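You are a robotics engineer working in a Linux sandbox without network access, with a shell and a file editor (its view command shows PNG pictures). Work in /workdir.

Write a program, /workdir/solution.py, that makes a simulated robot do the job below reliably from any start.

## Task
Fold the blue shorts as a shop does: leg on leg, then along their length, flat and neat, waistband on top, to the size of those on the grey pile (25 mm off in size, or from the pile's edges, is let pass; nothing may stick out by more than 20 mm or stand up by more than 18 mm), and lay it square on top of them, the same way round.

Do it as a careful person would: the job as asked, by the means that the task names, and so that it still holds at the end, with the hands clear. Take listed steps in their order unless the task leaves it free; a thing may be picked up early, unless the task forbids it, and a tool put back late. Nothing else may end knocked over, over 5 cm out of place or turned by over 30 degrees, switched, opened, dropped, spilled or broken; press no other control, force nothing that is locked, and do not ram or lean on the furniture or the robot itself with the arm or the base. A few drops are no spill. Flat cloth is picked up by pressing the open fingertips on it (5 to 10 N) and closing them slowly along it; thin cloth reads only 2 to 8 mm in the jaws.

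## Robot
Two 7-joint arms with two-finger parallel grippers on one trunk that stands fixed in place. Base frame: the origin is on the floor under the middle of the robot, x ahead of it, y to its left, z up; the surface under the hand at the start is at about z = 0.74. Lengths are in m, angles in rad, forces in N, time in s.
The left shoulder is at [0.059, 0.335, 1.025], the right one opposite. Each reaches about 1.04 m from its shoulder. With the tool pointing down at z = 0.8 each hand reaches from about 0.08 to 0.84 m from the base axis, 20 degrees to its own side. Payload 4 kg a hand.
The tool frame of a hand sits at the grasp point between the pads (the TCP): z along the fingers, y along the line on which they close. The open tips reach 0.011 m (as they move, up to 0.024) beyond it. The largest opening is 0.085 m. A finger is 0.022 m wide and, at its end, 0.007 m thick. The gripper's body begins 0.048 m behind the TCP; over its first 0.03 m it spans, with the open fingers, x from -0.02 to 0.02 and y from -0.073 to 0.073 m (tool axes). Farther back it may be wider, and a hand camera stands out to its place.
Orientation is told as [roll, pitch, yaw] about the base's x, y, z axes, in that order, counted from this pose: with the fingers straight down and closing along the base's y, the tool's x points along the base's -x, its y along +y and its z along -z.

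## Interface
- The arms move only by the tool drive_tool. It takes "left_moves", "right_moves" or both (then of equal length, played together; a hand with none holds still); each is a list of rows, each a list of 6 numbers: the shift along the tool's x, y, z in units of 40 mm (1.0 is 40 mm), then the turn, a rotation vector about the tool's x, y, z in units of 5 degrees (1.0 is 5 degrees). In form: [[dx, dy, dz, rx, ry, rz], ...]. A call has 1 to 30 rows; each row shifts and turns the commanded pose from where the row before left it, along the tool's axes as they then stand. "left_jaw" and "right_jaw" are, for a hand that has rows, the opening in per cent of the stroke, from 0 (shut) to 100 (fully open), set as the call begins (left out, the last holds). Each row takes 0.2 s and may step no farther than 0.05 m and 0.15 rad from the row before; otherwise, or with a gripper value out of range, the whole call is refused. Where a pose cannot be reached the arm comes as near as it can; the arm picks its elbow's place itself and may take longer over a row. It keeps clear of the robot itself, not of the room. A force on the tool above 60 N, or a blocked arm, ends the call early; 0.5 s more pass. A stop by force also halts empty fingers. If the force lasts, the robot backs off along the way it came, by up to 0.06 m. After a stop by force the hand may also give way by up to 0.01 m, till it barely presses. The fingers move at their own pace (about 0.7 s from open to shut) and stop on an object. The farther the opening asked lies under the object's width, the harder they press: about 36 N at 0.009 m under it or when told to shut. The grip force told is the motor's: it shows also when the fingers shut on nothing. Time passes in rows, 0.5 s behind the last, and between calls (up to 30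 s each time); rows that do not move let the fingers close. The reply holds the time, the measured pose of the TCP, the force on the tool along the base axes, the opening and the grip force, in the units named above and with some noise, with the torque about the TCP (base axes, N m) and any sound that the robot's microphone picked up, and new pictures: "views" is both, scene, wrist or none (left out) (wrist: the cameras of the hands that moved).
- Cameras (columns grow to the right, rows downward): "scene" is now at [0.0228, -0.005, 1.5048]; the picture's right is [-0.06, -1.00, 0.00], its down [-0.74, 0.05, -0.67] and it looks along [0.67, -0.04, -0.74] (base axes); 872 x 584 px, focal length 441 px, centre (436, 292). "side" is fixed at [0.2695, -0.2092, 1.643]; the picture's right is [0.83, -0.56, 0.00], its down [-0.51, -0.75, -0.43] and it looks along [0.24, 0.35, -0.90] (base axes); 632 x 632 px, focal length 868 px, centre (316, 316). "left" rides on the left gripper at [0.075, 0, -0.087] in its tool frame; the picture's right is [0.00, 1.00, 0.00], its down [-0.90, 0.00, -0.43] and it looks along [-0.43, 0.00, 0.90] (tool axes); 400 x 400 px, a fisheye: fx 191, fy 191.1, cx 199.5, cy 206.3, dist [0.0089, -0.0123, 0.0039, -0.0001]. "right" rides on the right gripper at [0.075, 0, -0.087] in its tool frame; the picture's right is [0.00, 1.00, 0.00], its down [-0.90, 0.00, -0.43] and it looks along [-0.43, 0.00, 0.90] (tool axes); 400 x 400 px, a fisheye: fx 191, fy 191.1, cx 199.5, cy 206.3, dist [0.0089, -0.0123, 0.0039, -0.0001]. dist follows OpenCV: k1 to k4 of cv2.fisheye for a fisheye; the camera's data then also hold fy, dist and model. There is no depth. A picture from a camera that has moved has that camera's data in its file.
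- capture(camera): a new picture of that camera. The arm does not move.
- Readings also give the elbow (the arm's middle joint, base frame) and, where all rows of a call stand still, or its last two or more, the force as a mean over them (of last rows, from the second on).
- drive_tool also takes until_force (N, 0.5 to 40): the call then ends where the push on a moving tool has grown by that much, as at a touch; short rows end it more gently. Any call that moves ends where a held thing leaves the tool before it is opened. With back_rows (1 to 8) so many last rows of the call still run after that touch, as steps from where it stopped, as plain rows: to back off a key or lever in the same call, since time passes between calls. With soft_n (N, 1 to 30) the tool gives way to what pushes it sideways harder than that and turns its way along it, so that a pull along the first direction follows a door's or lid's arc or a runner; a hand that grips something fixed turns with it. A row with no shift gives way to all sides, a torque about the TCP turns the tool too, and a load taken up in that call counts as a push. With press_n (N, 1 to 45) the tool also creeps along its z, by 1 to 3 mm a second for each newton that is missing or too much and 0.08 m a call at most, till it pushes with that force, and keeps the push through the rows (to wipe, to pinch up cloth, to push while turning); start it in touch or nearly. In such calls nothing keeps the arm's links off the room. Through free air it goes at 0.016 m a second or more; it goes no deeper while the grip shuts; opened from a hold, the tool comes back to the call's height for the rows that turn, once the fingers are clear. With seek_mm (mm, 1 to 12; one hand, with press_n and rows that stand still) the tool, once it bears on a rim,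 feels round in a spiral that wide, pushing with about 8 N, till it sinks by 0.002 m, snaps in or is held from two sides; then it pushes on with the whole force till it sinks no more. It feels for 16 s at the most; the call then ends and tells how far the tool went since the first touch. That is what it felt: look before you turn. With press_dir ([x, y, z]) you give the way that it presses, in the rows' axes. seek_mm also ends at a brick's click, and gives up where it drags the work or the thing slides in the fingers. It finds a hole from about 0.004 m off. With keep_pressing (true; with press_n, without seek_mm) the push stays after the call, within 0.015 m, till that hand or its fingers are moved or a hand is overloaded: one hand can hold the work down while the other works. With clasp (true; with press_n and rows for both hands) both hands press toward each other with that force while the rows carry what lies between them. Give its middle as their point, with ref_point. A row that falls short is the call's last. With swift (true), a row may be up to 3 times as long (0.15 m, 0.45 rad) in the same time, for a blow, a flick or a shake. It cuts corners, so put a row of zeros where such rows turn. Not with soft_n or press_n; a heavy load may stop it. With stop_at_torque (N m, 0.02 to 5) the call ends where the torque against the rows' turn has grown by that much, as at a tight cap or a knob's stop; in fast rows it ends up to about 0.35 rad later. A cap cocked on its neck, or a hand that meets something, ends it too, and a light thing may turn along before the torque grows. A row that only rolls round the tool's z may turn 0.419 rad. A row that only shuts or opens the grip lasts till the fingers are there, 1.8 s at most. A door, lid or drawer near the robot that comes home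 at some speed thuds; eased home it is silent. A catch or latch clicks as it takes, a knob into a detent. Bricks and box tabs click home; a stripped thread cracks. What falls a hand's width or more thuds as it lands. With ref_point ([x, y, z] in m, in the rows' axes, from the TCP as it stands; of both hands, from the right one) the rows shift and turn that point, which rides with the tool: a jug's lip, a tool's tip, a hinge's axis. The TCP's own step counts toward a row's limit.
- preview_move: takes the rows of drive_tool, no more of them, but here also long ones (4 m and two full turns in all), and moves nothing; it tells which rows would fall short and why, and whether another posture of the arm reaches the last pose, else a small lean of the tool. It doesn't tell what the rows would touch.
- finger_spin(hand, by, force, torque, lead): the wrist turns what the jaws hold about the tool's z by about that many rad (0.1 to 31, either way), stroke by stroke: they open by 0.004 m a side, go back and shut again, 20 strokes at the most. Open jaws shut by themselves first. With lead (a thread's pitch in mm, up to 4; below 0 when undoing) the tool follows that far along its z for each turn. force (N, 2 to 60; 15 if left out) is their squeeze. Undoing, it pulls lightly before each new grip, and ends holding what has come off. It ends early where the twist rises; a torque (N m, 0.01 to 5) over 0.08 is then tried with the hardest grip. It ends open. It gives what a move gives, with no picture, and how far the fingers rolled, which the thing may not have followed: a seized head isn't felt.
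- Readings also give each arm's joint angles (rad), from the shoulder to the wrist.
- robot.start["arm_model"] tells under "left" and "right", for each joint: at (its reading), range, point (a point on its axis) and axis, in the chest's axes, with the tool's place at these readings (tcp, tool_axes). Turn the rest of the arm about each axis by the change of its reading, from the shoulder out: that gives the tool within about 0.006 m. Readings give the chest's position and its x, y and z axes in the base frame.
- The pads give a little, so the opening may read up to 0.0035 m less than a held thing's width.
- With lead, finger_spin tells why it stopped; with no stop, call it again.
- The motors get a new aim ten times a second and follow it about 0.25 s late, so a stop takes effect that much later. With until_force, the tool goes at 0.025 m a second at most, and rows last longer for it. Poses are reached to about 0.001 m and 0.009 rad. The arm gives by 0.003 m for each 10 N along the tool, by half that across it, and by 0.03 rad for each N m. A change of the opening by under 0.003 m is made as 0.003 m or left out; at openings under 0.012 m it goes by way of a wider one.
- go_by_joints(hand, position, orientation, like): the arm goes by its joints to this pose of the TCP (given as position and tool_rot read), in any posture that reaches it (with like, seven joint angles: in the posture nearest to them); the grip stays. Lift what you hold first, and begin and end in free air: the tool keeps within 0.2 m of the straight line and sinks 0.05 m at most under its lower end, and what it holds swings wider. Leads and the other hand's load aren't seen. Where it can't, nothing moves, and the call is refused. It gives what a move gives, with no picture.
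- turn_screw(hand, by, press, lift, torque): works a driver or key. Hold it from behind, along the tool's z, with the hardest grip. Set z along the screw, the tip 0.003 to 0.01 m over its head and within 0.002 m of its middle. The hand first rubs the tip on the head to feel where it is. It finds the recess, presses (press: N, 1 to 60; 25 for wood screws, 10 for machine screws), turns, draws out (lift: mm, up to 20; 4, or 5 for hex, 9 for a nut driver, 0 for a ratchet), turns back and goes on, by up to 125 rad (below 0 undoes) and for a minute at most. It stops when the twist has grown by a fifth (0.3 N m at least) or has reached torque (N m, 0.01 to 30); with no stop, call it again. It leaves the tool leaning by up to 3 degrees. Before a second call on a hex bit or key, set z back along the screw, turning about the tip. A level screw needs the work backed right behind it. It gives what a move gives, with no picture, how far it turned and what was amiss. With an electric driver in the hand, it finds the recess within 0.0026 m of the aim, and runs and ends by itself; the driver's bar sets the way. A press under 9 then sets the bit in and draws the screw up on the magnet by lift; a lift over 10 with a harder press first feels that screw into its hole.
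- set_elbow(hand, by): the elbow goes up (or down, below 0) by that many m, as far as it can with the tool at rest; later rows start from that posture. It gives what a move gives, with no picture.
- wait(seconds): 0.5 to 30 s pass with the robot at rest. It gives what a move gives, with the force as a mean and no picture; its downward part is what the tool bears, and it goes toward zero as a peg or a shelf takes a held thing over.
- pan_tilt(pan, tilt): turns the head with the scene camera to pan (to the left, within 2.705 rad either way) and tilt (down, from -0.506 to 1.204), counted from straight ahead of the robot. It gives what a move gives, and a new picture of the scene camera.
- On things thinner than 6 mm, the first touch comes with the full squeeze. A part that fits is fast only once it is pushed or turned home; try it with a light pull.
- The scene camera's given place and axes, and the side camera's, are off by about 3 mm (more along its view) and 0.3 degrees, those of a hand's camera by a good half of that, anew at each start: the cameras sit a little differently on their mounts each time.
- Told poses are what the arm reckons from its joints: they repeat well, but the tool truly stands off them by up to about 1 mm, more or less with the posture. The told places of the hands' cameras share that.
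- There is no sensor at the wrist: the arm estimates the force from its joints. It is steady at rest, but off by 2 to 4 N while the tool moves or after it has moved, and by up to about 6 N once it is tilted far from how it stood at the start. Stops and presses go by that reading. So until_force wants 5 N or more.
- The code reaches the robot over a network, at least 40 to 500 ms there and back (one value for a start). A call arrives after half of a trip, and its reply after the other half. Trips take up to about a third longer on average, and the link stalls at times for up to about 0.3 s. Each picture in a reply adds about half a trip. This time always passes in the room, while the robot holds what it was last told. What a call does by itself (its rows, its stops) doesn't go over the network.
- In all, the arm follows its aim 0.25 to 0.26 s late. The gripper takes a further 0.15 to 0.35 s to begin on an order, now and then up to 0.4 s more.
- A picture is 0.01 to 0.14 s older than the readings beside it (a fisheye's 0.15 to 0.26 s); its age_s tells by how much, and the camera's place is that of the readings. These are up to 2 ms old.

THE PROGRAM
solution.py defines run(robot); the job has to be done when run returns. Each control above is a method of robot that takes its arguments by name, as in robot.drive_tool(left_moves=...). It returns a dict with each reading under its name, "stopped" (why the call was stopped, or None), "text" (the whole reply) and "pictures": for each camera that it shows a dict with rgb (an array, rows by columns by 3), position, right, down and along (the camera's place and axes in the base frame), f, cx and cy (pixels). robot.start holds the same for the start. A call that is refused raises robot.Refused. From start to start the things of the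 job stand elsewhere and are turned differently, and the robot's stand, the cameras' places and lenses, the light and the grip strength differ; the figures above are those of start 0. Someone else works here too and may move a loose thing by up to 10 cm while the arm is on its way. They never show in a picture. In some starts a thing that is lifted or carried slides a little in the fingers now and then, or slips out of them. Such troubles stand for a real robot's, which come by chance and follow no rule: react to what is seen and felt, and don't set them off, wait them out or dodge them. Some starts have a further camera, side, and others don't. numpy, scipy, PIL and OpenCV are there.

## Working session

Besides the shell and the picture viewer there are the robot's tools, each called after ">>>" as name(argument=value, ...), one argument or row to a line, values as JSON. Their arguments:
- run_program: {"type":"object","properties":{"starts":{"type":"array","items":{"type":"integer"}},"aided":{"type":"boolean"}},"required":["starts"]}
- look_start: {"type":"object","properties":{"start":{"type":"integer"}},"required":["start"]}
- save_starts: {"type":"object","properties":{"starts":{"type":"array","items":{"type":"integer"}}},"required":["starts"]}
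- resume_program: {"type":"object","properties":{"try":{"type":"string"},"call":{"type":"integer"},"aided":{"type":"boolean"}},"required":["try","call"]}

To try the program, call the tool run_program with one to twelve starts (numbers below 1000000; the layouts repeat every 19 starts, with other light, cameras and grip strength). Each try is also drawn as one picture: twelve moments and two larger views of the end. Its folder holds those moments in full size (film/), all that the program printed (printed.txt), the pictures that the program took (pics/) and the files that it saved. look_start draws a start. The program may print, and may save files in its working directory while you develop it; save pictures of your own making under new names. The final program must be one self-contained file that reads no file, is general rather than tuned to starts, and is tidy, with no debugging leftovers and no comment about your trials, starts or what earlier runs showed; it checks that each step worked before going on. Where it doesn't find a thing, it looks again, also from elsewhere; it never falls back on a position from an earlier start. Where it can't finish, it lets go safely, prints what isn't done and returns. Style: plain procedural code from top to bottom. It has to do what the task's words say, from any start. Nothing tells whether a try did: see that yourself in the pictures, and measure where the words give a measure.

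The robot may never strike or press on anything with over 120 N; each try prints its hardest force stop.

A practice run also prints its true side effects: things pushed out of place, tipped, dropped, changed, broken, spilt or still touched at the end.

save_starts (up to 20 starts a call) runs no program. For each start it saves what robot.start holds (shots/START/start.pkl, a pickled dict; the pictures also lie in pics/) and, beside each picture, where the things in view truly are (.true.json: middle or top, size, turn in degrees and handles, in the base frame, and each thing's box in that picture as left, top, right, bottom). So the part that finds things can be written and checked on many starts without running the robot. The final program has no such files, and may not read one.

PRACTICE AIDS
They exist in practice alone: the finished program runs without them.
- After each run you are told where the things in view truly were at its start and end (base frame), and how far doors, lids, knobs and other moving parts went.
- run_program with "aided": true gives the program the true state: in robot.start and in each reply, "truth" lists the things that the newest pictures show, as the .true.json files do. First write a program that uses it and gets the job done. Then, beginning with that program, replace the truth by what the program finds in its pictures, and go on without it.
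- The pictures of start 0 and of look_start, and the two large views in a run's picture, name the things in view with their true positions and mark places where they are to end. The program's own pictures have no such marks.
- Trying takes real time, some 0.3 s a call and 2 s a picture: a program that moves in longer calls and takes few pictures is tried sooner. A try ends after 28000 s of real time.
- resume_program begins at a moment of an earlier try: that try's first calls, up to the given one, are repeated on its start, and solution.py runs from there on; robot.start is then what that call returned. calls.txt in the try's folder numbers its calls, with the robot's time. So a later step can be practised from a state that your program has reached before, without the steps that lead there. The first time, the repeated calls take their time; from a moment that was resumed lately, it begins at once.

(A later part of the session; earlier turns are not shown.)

View /workdir/dev/v.png

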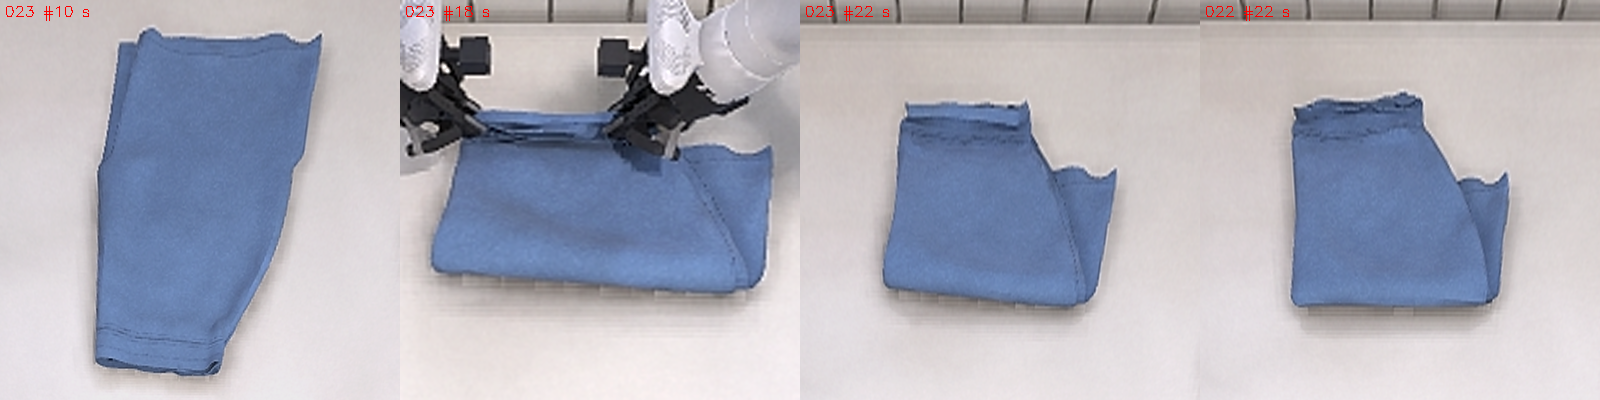

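```bash
cd /workdir/dev; wc -l *.py; cat dbg.py; cat p1.py
```

```text
   169 base.py
    19 cam.py
    26 clear.py
    26 dbg.py
    49 dry.py
    17 e1.py
    56 e2.py
    82 e3.py
   154 e4.py
   191 e5.py
    22 e6.py
    31 e_arm.py
    14 ends.py
    48 fake.py
    16 lays.py
    56 lib0.py
   149 lib1.py
    64 lib2.py
    63 lib3.py
    22 marks.py
    14 mont.py
   199 motion.py
   298 old2_p2.py
   249 old2_p3.py
   206 old_p1.py
   298 old_p2.py
   249 old_p3.py
   220 p1.py
   370 p2.py
   316 p3.py
    28 pick.py
    23 seq.py
    45 stage.py
    18 t_dry.py
    37 t_e5.py
    25 t_fit.py
    20 t_flat.py
    30 t_pile.py
    19 t_pile2.py
    27 t_pile3.py
    25 t_pile4.py
    37 t_table.py
    18 t_x.py
    22 t_x3.py
   114 x1.py
   142 x2.py
    77 x3.py
    25 x4.py
  4425 total
import os, time
T0 = time.time()

def say(*a):
    with open('log.txt', 'a') as f:
        print('[%d|%5.1f|%4.0f]' % (STATE.get('n', 0), STATE.get('t', 0), time.time() - T0), *[np.round(np.asarray(x, float), 3).tolist() if isinstance(x, (np.ndarray, float, np.floating)) else x for x in a], file=f)

def log_reply(r):
    STATE['n'] = STATE.get('n', -1) + 1
    if r.get('pictures'):
        say('PIC')
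        for o in r.get('truth') or []:
            if 'blue' in o['name']: STATE['T'] = o; say('   TRUTH', o['top_z'], o['lies_open'], o['own_corners'], o['neck'], o['corners'])
            if 'grey' in o['name'] and o['centre'][2] > 0.756: STATE['P'] = np.array([*o['centre'][:2], np.radians(o['yaw'] + 90)])

def log_drive(r, poses, kw):
    say('  drive', len(list(poses.values())[0]), ' '.join('%s=%s' % (k[:7], v if isinstance(v, (str, bool, list)) else round(v)) for k, v in kw.items()), r['stopped'] or '', *[(h[0], np.round(AIM[h], 3).tolist(), r[h + '_force'], r[h + '_gripper_width'], np.round(r[h + '_joint angles'], 1)[[0, 2, 6]].tolist()) for h in poses])
    for l in r['text'].split('\n'):
        if 'reach' in l or 'sound' in l or 'clear' in l or 'short by' in l: say('     !', l)

class Done(Exception):
    pass

def start_number():
    return int(os.getcwd().split('start')[-1])
V = {}
import cv2
import numpy as np
from scipy.ndimage import map_coordinates
from scipy.optimize import minimize
from scipy.spatial.transform import Rotation as Rot

HANDS = ('left', 'right')
SIDE = {'left': 1., 'right': -1.}
SHOULDER = {'left': np.array([0.059, 0.335, 1.025]), 'right': np.array([0.059, -0.335, 1.025])}
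HEAD = np.array([0.02, 0., 1.5])
DOWN = np.diag([1., -1., -1.])
TABLE_Z = 0.74
PILE_Z = TABLE_Z + 0.032

# Outlines run clockwise. The shorts' frame: origin in the middle of the waistband, legs along +x.
MIRROR = np.array([1, -1])
SEAM = np.array([(0, .178), (.04, .18), (.10, .212), (.18, .245), (.27, .272), (.425, .305)])
INSEAM = np.array([(.455, .052), (.31, .027), (.282, .016), (.27, 0)])
HIPS = np.vstack([SEAM[4::-1] * MIRROR, SEAM[:5]])
HALF = np.vstack([[(0, 0)], INSEAM[::-1] * MIRROR, SEAM[::-1] * MIRROR, [(0, 0)]])
# Folded shorts about their middle: waistband at +x, the fold across the legs at -x, the seat at +y.
FOLDED = np.array([(.136, .155), (.131, -.045), (.086, -.047), (.064, -.06), (.062, -.136), (.046, -.153),
                   (-.10, -.139), (-.136, -.123), (-.135, .156), (.136, .155)])
NOTCH = 2.27    # the direction from the notch beside the waistband to the middle

# Pictures are mapped onto this grid, a view from straight above.
CELL = 0.002
GX, GY = np.meshgrid(np.arange(1.3, 0.0, -CELL), np.arange(1.0, -1.1, -CELL), indexing='ij')
GRID = np.stack([GX, GY], -1)

STATE = {}      # the newest readings
AIM = {}        # each hand's commanded pose: x, y, z, lean toward x, lean toward y, yaw
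HELD = set()    # the hands that hold cloth
ROOM = {}       # the table's and the pile's places


class Lost(Exception):
    """A step did not work."""


class Spoiled(Lost):
    """The shorts do not lie as the step needs them."""


# ---------------------------------------------------------------- plane geometry

def unit(v):
    v = np.asarray(v, float)
    return v / (np.linalg.norm(v, axis=-1, keepdims=True) + 1e-12)


def heading(a):
    return np.stack([np.cos(a), np.sin(a)], -1)


def angle(v):
    return np.arctan2(v[..., 1], v[..., 0])


def wrap(a):
    return (a + np.pi) % (2 * np.pi) - np.pi


def turned(P, a):
    return np.asarray(P) @ np.array([heading(a), heading(a + np.pi / 2)])


def placed(P, pose):
    return turned(P, pose[2]) + pose[:2]


def local(P, pose):
    return turned(np.asarray(P) - pose[:2], -pose[2])


def on_table(u, v):
    """The point u away from the robot and v to its left, along the table's edges."""
    return turned([u, v], ROOM['turn'])


def extreme(P, direction):
    s = P @ heading(direction)
    return P[s > s.max() - 0.004].mean(0)


def outward(P, p):
    """The direction in which the tip p of the point set P points."""
    return angle(p - P[np.linalg.norm(P - p, axis=1) < 0.05].mean(0))


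def filled(P, p):
    """How much of a small circle round p the point set P fills: a quarter at a square corner."""
    return (np.linalg.norm(P - p, axis=1) < 0.045).sum() * CELL ** 2 / (np.pi * 0.045 ** 2)


def bounds(P):
    return np.percentile(P, [0.1, 99.9], axis=0)


def inside(outline, p):
    """How far p lies inside the outline; below zero outside."""
    return cv2.pointPolygonTest(outline.astype(np.float32), (float(p[0]), float(p[1])), True)


def floor(p):
    """The height of what bears the cloth at p."""
    return PILE_Z if inside(FOLDED, local(p[:2], ROOM['pile'])) > -0.025 else TABLE_Z


# ---------------------------------------------------------------- seeing

def project(c, P):
    d = np.asarray(P, float) - c['position']
    x, y, z = d @ c['right'], d @ c['down'], d @ c['along']
    if c.get('model') == 'fisheye':
        r = np.hypot(x, y) + 1e-12
        t, k = np.arctan2(r, z), c['dist']
        s = t * (1 + k[0] * t ** 2 + k[1] * t ** 4 + k[2] * t ** 6 + k[3] * t ** 8) / r
        return np.stack([c['cx'] + c['f'] * x * s, c['cy'] + c['fy'] * y * s], -1)
    z = np.maximum(z, 1e-6)
    return np.stack([c['cx'] + c['f'] * x / z, c['cy'] + c['f'] * y / z], -1)


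def from_above(c, z, image=None, border=0):
    px = project(c, np.dstack([GRID, np.full_like(GX, z)])).astype(np.float32)
    return cv2.remap(c['rgb'] if image is None else image, px[..., 0], px[..., 1], cv2.INTER_LINEAR, borderValue=border)


def sample(image, P):
    return map_coordinates(image, [(GX[0, 0] - P[..., 0]) / CELL, (GY[0, 0] - P[..., 1]) / CELL], order=1, mode='nearest')


def area(mask):
    return mask.sum() * CELL ** 2


def blue(rgb):
    f = cv2.GaussianBlur(rgb, (0, 0), 0.8).astype(np.float32)
    return ((f[..., 2] - f[..., 0]) / (f[..., 2] + f[..., 0] + 12) > 0.13) & (f[..., 2] > f[..., 1])


def shorts_mask(c, z=TABLE_Z + 0.006):
    """Where the shorts lie: the largest blue patch, and those that a finger in the view may have cut off from it."""
    m = cv2.morphologyEx(blue(from_above(c, z)).astype(np.uint8), cv2.MORPH_OPEN, np.ones((3, 3), np.uint8))
    n, labels = cv2.connectedComponents(cv2.dilate(m, np.ones((31, 31), np.uint8)))
    return (m > 0) & (labels == np.argmax(np.bincount(labels[m > 0], minlength=n)))


def edge_points(outline):
    """Points along an outline, and their outward normals."""
    P, N = [], []
    for a, b in zip(outline[:-1], outline[1:]):
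        n = max(1, round(np.linalg.norm(b - a) / 0.01))
        P += [a + (b - a) * (i + 0.5) / n for i in range(n)]
        N += [turned(unit(b - a), np.pi / 2)] * n
    return np.array(P), np.array(N)


def fit(image, outline, around, span, reach=0.015):
    """The pose at which the image is brightest inside the outline and darkest outside, and that contrast."""
    P, N = edge_points(outline)
    mid = P.mean(0)
    image = image.astype(np.float32)
    coarse = cv2.GaussianBlur(image, (0, 0), 3)[::4, ::4]
    best = (-np.inf,)
    for a in around + np.radians(np.arange(-span, span + 1, 5)):
        kernel = np.zeros((121, 121), np.float32)
        for sign in (1, -1):
            i, j = np.round(60 - turned(P - mid - sign * reach * N, a) / (4 * CELL)).astype(int).T
            np.add.at(kernel, (i, j), sign / len(P))
        match = cv2.filter2D(coarse, -1, kernel, borderType=cv2.BORDER_REPLICATE)
        i, j = np.unravel_index(match.argmax(), match.shape)
        best = max(best, (match[i, j], *GRID[4 * i, 4 * j], a))
    soft = cv2.GaussianBlur(image, (0, 0), 2)

    def contrast(x, d):
        return sample(soft, placed(P - mid - d * N, x)) - sample(soft, placed(P - mid + d * N, x))

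    simplex = best[1:] + np.vstack([np.zeros(3), np.diag([.008, .008, .04])])
    x = minimize(lambda x: -np.mean([contrast(x, k * reach) for k in (.25, .6, 1)]), simplex[0], method='Nelder-Mead',
                 options={'initial_simplex': simplex, 'xatol': 3e-4}).x
    return np.array([*placed(-mid, x), x[2]]), contrast(x, max(reach, 0.008))


def find_table(c, heap):
    """The table's turn, and where its near and its left edge lie."""
    grey = np.log(cv2.GaussianBlur(c['rgb'].astype(np.float32).mean(2), (0, 0), 1.2) + 8)
    edges = np.hypot(cv2.Sobel(grey, cv2.CV_32F, 1, 0), cv2.Sobel(grey, cv2.CV_32F, 0, 1)) / 8
    edges, grey = from_above(c, TABLE_Z, edges, 1.), from_above(c, TABLE_Z, grey)
    ring = abs(np.linalg.norm(GRID - heap, axis=2) - 0.2) < 0.04
    plain = (edges < 0.018) & (grey > np.percentile(grey[ring], 70) - 0.55)
    n, labels = cv2.connectedComponents(cv2.morphologyEx(plain.astype(np.uint8), cv2.MORPH_OPEN, np.ones((7, 7), np.uint8)), connectivity=4)
    top = labels == 1 + np.argmax(np.bincount(labels[ring], minlength=n)[1:])
    soft = cv2.GaussianBlur(top.astype(np.float32), (0, 0), 3)
    rim = top & ~cv2.erode(top.astype(np.uint8), np.ones((3, 3), np.uint8)).astype(bool)
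    P, N = GRID[rim], -unit(np.dstack([cv2.Sobel(soft, cv2.CV_32F, 0, 1), cv2.Sobel(soft, cv2.CV_32F, 1, 0)])[rim])

    def line(inward, least):
        n = heading(inward)
        votes, at = np.histogram((P - heap)[N @ n > 0.9] @ n, np.arange(-1.2, -least, 0.004))
        votes = np.convolve(votes, [1, 2, 1], 'same')
        return votes.max(), at[votes.argmax()] + 0.002 + heap @ n

    turn = max(np.radians(np.arange(-70, 70, 0.5)), key=lambda a: line(a, 0.1)[0])
    return {'turn': turn, 'near': line(turn, 0.1)[1], 'left': -line(turn - np.pi / 2, 0.25)[1]}


def find_pile(c):
    """The pose of the grey pile in this picture, or None."""
    rgb = from_above(c, PILE_Z - 0.01)
    grey = np.log(rgb.astype(np.float32).mean(2) + 8)
    U = turned(GRID, -ROOM['turn'])
    seen = (abs(U[..., 0] - ROOM['near'] - 0.37) < 0.36) & (abs(U[..., 1] - ROOM['left'] + 0.75) < 0.73) & (rgb.max(2) > 0) & ~blue(rgb)
    if not seen.any():
        return None
    dark = np.median(grey[seen]) - grey
    pose, contrast = fit(np.where(seen & (dark < 1.3), np.clip(dark, -0.3, 0.8), 0), FOLDED, ROOM['turn'], 45, 0.006)
    say('pile', pose, np.percentile(contrast, 30), STATE.get('P'))
    return pose if np.percentile(contrast, 30) > 0.08 else None
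```

```bash
cd /workdir/dev; cat p2.py
```

```text
# ---------------------------------------------------------------- poses of a hand

def leaning(q):
    return Rot.from_rotvec(q[..., [4, 3, 3]] * [1, -1, 0])


def frame(q):
    """The tool's axes, as columns, at the pose or poses q."""
    return (leaning(q) * Rot.from_rotvec(q[..., 5:] * [0, 0, 1])).as_matrix() @ DOWN


def pose_of(p, R, yaw_near):
    lean = unit(R[..., :2, 2]) * np.arccos(np.clip(-R[..., 2:, 2], -1, 1))
    q = np.concatenate([p + 0 * R[..., 0], lean, 0 * lean[..., :1]], -1)
    q[..., 5] = yaw_near + wrap(angle(leaning(q).inv().apply(R[..., 0])) - yaw_near)
    return q


def measured(h, yaw_near):
    R = Rot.from_euler('xyz', STATE[h + '_tool_rot']).as_matrix() @ np.diag([-1., 1., -1.])
    return pose_of(np.array(STATE[h + '_position']), R, yaw_near)


def overhang(width):
    """How far the fingertips reach beyond the TCP at this opening."""
    return 0.0243 - 0.057 * (1 - np.sqrt(1 - ((width / 2 - 0.0055) / 0.057) ** 2))


def tip(h):
    return AIM[h][:3] + overhang(0.004) * frame(AIM[h])[:, 2]


def at_tip(Q):
    """Poses given for the shut fingertips, as poses of the TCP."""
    Q[:, :3] -= overhang(0.004) * frame(Q)[:, :, 2]
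    return Q


def shifted(q, dz, dxy=(0., 0.)):
    return q + np.array([*dxy, dz, 0, 0, 0])


def first_reached(h, Q):
    """The first of these poses that the arm reaches with its elbow out and its wrist clear of the body, or None."""
    z = frame(Q)[:, :, 2]
    wrist = Q[:, :3] - 0.31 * z
    gap = np.linalg.norm(wrist - SHOULDER[h], axis=1, keepdims=True)
    along = (wrist - SHOULDER[h]) / gap
    out = unit(np.cross([0, 0, SIDE[h]], along))
    bend = np.arccos(np.clip((0.3143 ** 2 + gap ** 2 - 0.4208 ** 2) / (2 * 0.3143 * gap), -1, 1))
    forearm = along * np.cos(bend) - (0.66 * SIDE[h] * np.cross(along, out) + 0.75 * out) * np.sin(bend)
    twist = Q[:, 5] - angle(leaning(Q).inv().apply(forearm))
    good = (0.29 < gap[:, 0]) & (gap[:, 0] < 0.70) & ((forearm * z).sum(1) > np.cos(1.92)) & (abs(twist) < 2.85)
    good &= ((wrist[:, 0] > 0.24) | (SIDE[h] * wrist[:, 1] > 0.55)) & (np.linalg.norm(wrist - HEAD, axis=1) > 0.28)
    return Q[good.argmax()] if good.any() else None


def nearest_first(a, b, wanted):
    A = np.stack(np.meshgrid(a, b), -1).reshape(-1, 2)
    return A[np.argsort(np.linalg.norm(A - wanted, axis=1))]


def hand_pose(h, p, yaw, lean=(0., 0.)):
    """The pose with the shut fingertips at p whose lean is nearest to the one given, or None."""
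    change = nearest_first(np.arange(-33, 57) * 0.03, np.arange(-6, 7) * 0.1, (0, 0))
    lean = lean + turned(change, angle(np.array(p[:2]) - SHOULDER[h][:2]))
    return first_reached(h, at_tip(np.hstack([np.tile(p, (len(lean), 1)), lean, np.full((len(lean), 1), yaw)])))


def edge_pose(h, p, inward, roll, tilt, width=0.008, give=1.5):
    """A pose across an edge, with the outer fingertip down at p, or None. It leans by roll toward `inward`, and by tilt
    toward the right of that; the roll gives way to the reach by up to `give`, and the tilt if that is not enough."""
    side = np.sign(tilt)
    A = nearest_first(roll + np.arange(-give, give + 0.01, 0.05), 4 * tilt + np.arange(-12, 13) * 0.2, (roll, 4 * tilt)) / [1, 4]
    A = A[(A[:, 0] < 1.6) & (abs(A[:, 1]) < 1.1)]
    R = (Rot.from_euler('z', inward) * Rot.from_euler('YX', -A) * Rot.from_euler('z', -side * np.pi / 2)).as_matrix() @ DOWN
    across = -side * R[:, :, 1]
    tcp = p + across * width / 2 - overhang(width) * R[:, :, 2]
    tcp[:, 2] += np.maximum(0.007 * across[:, 2], -(width + 0.007) * across[:, 2]) + 0.011 * abs(R[:, 2, 0])
    return first_reached(h, pose_of(tcp, R, inward - side * np.pi / 2))


def view_pose(h, p):
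    """A pose from which the hand's camera sees the cloth round p."""
    radial = angle(p - SHOULDER[h][:2])
    t = np.array(sorted(np.arange(-0.5, 1.2, 0.05), key=abs))[:, None]
    Q = np.hstack([np.tile([*p, TABLE_Z], (len(t), 1)), t * heading(radial), radial + 0 * t])
    Q[:, :3] -= frame(Q) @ [0.075, 0, 0.33]
    return first_reached(h, Q)


def pinch_pose(h, p, z, yaw, width):
    """A pose with both open fingertips on the level z around p; the yaw gives way where the reach asks for it."""
    radial = angle(p - SHOULDER[h][:2])
    for k in np.linspace(0, 1, 11):
        y = yaw + (radial - yaw) * k
        t = np.array(sorted(np.arange(-0.6, 0.76 + 0.35 * k, 0.04), key=abs))[:, None]
        back = overhang(width) * np.sin(t) - 0.011 * np.cos(t) * np.clip(t / 0.2, -1, 1)
        height = z + overhang(width) * np.cos(t) + 0.011 * abs(np.sin(t))
        q = first_reached(h, np.hstack([p - back * heading(y), height, t * heading(y), y + 0 * t]))
        if q is not None:
            return q
    say('NO PINCH POSE', h, np.array(p), yaw)
    raise Lost('out of reach')


def closing_along(h, p, direction):
    """The yaw that closes the fingers along this direction, with the hand's camera away from the shoulder."""
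    radial = angle(p - SHOULDER[h][:2])
    return radial + wrap(2 * (direction + np.pi / 2 - radial)) / 2


def resting(h):
    return np.array([0.38, SIDE[h] * 0.57, 1.08, 0, 0, 0])


# ---------------------------------------------------------------- moving

def note(reply):
    STATE.update({k: v for k, v in reply.items() if k != 'pictures'})
    log_reply(reply)
    return reply


def row(a, b):
    A, B = frame(a), frame(b)
    return [float(v) for v in (*(A.T @ (b[:3] - a[:3]) / 0.04), *(Rot.from_matrix(A.T @ B).as_rotvec() / np.radians(5)))]


def drive(robot, poses, **options):
    """One call that takes each hand through its poses, a row each."""
    rows = {h + '_moves': [row(a, b) for a, b in zip([AIM[h]] + qs[:-1], qs)] for h, qs in poses.items()}
    reply = note(robot.drive_tool(**rows, **options))
    STATE['short'] = False
    for h, qs in poses.items():
        now = measured(h, qs[-1][5])
        off = np.linalg.norm(now[:3] - qs[-1][:3]) > 0.01 or np.linalg.norm(row(now, qs[-1])[3:]) > 0.6
        STATE['short'] |= off and 'press_n' not in options
        AIM[h] = now if off or reply['stopped'] or 'press_n' in options else qs[-1].copy()
    log_drive(reply, poses, options)
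    return reply


def move(robot, paths, speed=0.24, hold=0, **options):
    """Take the hands through their waypoints together, at one speed or at one for each stretch."""
    if any(q is None for w in paths.values() for q in w):
        say('NO POSE', *[(h, [q is not None for q in w]) for h, w in paths.items()])
        raise Lost('out of reach')
    paths = {h: np.vstack([AIM[h], *w]) for h, w in paths.items()}
    step = 0.2 * np.asarray(speed)
    if step.max() > 0.049:
        options['swift'] = True
    D = np.array([np.diff(w, axis=0) for w in paths.values()])
    turn = np.linalg.norm(D[..., 3:5], axis=2) + abs(D[..., 5])
    s = np.cumsum([0, *(np.maximum(np.linalg.norm(D[..., :3], axis=2), turn / 3).max(0) / step + 1e-9)])
    at = np.concatenate([np.linspace(0, s[-1], max(1, int(np.ceil(s[-1] - 1e-6))) + 1)[1:], np.full(hold, s[-1])])
    poses = {h: [np.array([np.interp(t, s, w[:, k]) for k in range(6)]) for t in at] for h, w in paths.items()}
    for i in range(0, len(at), 30):
        reply = drive(robot, {h: qs[i:i + 30] for h, qs in poses.items()}, **options)
        if reply['stopped']:
            raise Lost(reply['stopped'])
        if any(is_empty(h) for h in HELD):
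            raise Lost('the cloth slipped out')
        if STATE['short']:
            break
    return reply


def path(hands, where, steps):
    return {h: [hand_pose(h, *where(h, s)) for s in steps] for h in hands}


def still(hands, rows=1):
    return {h: [AIM[h]] * rows for h in hands}


def jaws(hands, width):
    return {h + '_jaw': min(100., width / 0.00085) for h in hands}


def is_empty(h):
    return STATE[h + '_gripper_width'] < 0.0008


def set_posture(robot, h):
    """Bring the arm to rest with its elbow out; from higher up it has more room to swing round."""
    for rise in (0.1, 0.1, -0.2):
        try:
            note(robot.go_by_joints(hand=h, position=[float(v) for v in resting(h)[:3]], orientation=[0., 0., np.pi],
                                    like=[-1.25, 0.62, -1.3, 1.4, 0.6, 1.6, 0.]))
            AIM[h] = measured(h, 0.)
            say('posture', h, AIM[h], STATE[h + '_joint angles'])
            return
        except robot.Refused:
            say('posture refused')
            move(robot, {h: [shifted(AIM[h], rise)]})


def park(robot):
    """Both hands out of the head's view, with their elbows out."""
    away = [h for h in HANDS if np.linalg.norm(AIM[h] - resting(h)) > 0.02]
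    if away:
        move(robot, {h: [shifted(AIM[h], 0.05 * (AIM[h][2] < 0.95)), resting(h)] for h in away}, speed=0.45)
    for h in away:
        if STATE['short'] or not -2.1 < STATE[h + '_joint angles'][2] < -0.6:
            set_posture(robot, h)


def head_view(robot):
    return note(robot.capture(camera='scene'))['pictures']['scene']


def look(robot):
    """Where the shorts lie, seen from the head with the hands out of the way."""
    park(robot)
    return shorts_mask(head_view(robot))


def hand_views(robot, places):
    """Pictures from the hands' cameras, each of its place."""
    return move(robot, {h: [view_pose(h, p)] for h, p in places.items()}, speed=0.45, hold=1, views='wrist')['pictures']


# ---------------------------------------------------------------- handling cloth

def corner_near(mask, p, out, radius=0.07):
    P = GRID[mask]
    if not len(P):
        raise Lost('the shorts are not in view')
    d = np.linalg.norm(P - p, axis=1)
    return extreme(P[d < max(radius, d.min() + 0.03)], out)


def pinch(robot, poses, force=7):
    """From above these poses: press the open fingertips on the cloth and shut them along it."""
    move(robot, {h: [shifted(q, 0.04), shifted(q, 0.012), q] for h, q in poses.items()}, speed=[0.24, 0.2, 0.08])
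    drive(robot, still(poses, 2), press_n=force)
    drive(robot, still(poses), press_n=force, **jaws(poses, 0))
    HELD.update(h for h in poses if not is_empty(h))
    if not HELD.issuperset(poses):
        raise Lost('the fingers shut on nothing')


def hover(robot, poses, width):
    reply = move(robot, {h: [shifted(q, 0.085)] for h, q in poses.items()}, speed=0.45, hold=1, views='wrist', **jaws(poses, width))
    if STATE['short']:
        raise Lost('out of reach')
    return reply['pictures']


def pinch_corners(robot, corners, width, inset):
    """corners: for each hand the corner's place, the way it points and the way the fingers are to close."""
    def poses(at):
        return {h: pinch_pose(h, at[h] - inset * heading(out), floor(at[h]) + 0.005, closing_along(h, at[h], closing), width)
                for h, (_, out, closing) in corners.items()}

    pictures = hover(robot, poses({h: c[0] for h, c in corners.items()}), width)
    at = {h: corner_near(shorts_mask(pictures[h], floor(p) + 0.006), p, out, 0.06) + 0.002 * heading(out) for h, (p, out, _) in corners.items()}
    say('pinch', *[(h, np.round(corners[h][0], 3).tolist(), np.round(at[h], 3).tolist()) for h in corners])
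    if any(np.linalg.norm(at[h] - corners[h][0]) > 0.08 for h in corners):
        raise Lost('the shorts have been moved')
    pinch(robot, poses(at))


def sweep_poses(edges, inward, tilt, thick, width, opening):
    """The poses in which the inner fingers pin the layers while the outer ones have swept in from `width` to `opening`."""
    roll = min(thick / (opening + 0.007), 0.45)
    ahead = np.array([*heading(inward), 0]) * (0.85 * (width - opening) - 0.007)
    poses = {h: edge_pose(h, p + ahead, inward, roll, tilt[h], opening, give=0.1) for h, p in edges.items()}
    if any(q is None for q in poses.values()):
        say('NO SWEEP POSE', edges, inward, roll, tilt)
        raise Lost('out of reach')
    return poses


def sweep_shut(robot, edges, inward, tilt, thick, width):
    """From above these edges: grip all their layers."""
    move(robot, {h: [shifted(q, 0.015), shifted(q, 0.002)] for h, q in sweep_poses(edges, inward, tilt, thick, width, width).items()}, speed=[0.2, 0.08])
    drive(robot, still(edges, 2), press_n=6)
    for opening in np.linspace(width, 0, 5)[1:]:
        poses = sweep_poses(edges, inward, tilt, thick, width, max(opening, 1.5 * thick))
        drive(robot, {h: list(np.linspace(AIM[h], q, 4)[1:]) for h, q in poses.items()}, press_n=6, **jaws(edges, opening))
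    HELD.update(edges)
    if any(STATE[h + '_gripper_width'] < 0.005 for h in edges):
        raise Lost('the fingers did not catch all layers')


def edge_at(mask, pose, x, y):
    P = local(GRID[mask], pose)
    P = P[(abs(P[:, 1] - y) < 0.014) & (abs(P[:, 0] - x) < 0.08)]
    if len(P) < 50 or abs(P[:, 0].min() - x) > 0.04:
        raise Lost('the shorts have been moved')
    return np.percentile(P[:, 0], 0.5)


def grip_edge(robot, pose, x, lanes, tilt, thick, width):
    """Grip the near edge, at about x in the frame `pose`, with each hand in its lane. Gives how deep each hand holds it."""
    def edges(at):
        return {h: np.array([*placed([at[h], y], pose), floor(placed([at[h] - 0.03, y], pose))]) for h, y in lanes.items()}

    pictures = hover(robot, sweep_poses(edges({h: x for h in lanes}), pose[2], tilt, thick, width, width), width)
    at = {h: edge_at(shorts_mask(pictures[h], TABLE_Z + thick), pose, x, y) for h, y in lanes.items()}
    sweep_shut(robot, edges(at), pose[2], tilt, thick, width)
    say('edge', x, at, lanes)
    return {h: local(tip(h)[:2], pose)[0] - at[h] for h in lanes}


def let_go(robot, hands, width=0.04, brush=None):
    """Open and rise; with brush, first draw each hand that way, so that it lays the pinched bit down."""
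    hands = list(hands)
    HELD.difference_update(hands)
    drive(robot, still(hands), **jaws(hands, width))
    ways = {}
    for h in hands:
        slide = np.array([*heading(brush[h]), 0]) * 0.05 if brush else np.zeros(3)
        back = -0.04 * frame(AIM[h])[:, 2]
        ways[h] = [hand_pose(h, tip(h) + d, AIM[h][5], AIM[h][3:5]) for d in (slide, slide + back, slide + back + [0, 0, 0.05])]
        ways[h] = [shifted(AIM[h], 0.04 * i) if q is None else q for i, q in enumerate(ways[h])]
    move(robot, ways, speed=[0.1, 0.24, 0.24])


def tension():
    return (np.array(STATE['right_force']) - STATE['left_force']) @ unit(tip('left') - tip('right')) / 2


def hang_and_lay(robot, ends, trail, length, travel, yaws, low, widest=0, swing=False):
    """Lift the cloth till it hangs, then sink toward `ends` so that it lies down behind the hands in the direction `trail`.
    Two hands draw it taut first, up to `widest`; a swing throws its lower edge out before it touches."""
    hands, ends = list(ends), dict(ends)
    start, yaw0 = {h: tip(h) for h in hands}, {h: AIM[h][5] for h in hands}
    yaw1 = {h: (yaw0[h] + yaws[h]) / 2 for h in hands}
    high = TABLE_Z + length + 0.04

    def hanging(h, back=0.):
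        return np.array([*(ends[h] + (travel - back) * heading(trail)), high]), yaw1[h]

    def rising(h, s):
        return start[h] + (hanging(h)[0] - start[h]) * [s ** 1.5, s ** 1.5, min(1, 1.15 * s)], yaw0[h] + (yaw1[h] - yaw0[h]) * s

    def sinking(h, s):
        bottom = floor(ends[h]) + low
        return [*(ends[h] + travel * (1 - s) * heading(trail)), bottom + (high - bottom) * (1 - s) ** 1.35], yaw1[h] + (yaws[h] - yaw1[h]) * s

    while travel > 0.6 * length and any(np.linalg.norm(hanging(h)[0] - SHOULDER[h]) > 0.96 for h in hands):
        travel -= 0.02
    move(robot, path(hands, rising, np.linspace(0.05, 1, 9)), speed=[0.12, 0.24] + [0.33] * 7, hold=2)
    while widest and tension() < 4 and np.linalg.norm(ends['left'] - ends['right']) < widest - 0.005:
        d = ends['left'] - ends['right']
        ends = {h: ends[h] + SIDE[h] * unit(d) * min(0.03, widest - np.linalg.norm(d)) / 2 for h in hands}
        move(robot, path(hands, hanging, [0.]), hold=2)
    down = path(hands, sinking, np.linspace(0.1, 1, 10))
    if swing:
        to_and_fro = path(hands, hanging, [0.11, 0.22, 0.11, 0.])
        move(robot, {h: to_and_fro[h] + down[h] for h in hands}, speed=[0.37] * 2 + [0.45] * 2 + [0.55] * 5 + [0.4, 0.3, 0.24, 0.24, 0.15])
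    else:
        move(robot, down, speed=[0.24] * 9 + [0.15])


def put_down(robot):
    """Bring whatever is still held down to the table, and let go."""
    HELD.difference_update([h for h in HANDS if is_empty(h)])
    if HELD and max(AIM[h][2] for h in HELD) > TABLE_Z + 0.12:
        free = {h: [shifted(AIM[h], 0.05), resting(h)] for h in HANDS if h not in HELD}
        if free:
            move(robot, free, speed=0.45)
        shift = on_table(ROOM['lane'], ROOM['middle']) - np.mean([tip(h)[:2] for h in HELD], axis=0)
        move(robot, {h: [hand_pose(h, [*(tip(h)[:2] + shift * k), z], AIM[h][5]) for k, z in ((0.5, tip(h)[2]), (1, TABLE_Z + 0.07))] for h in HELD})
    let_go(robot, HANDS)
```

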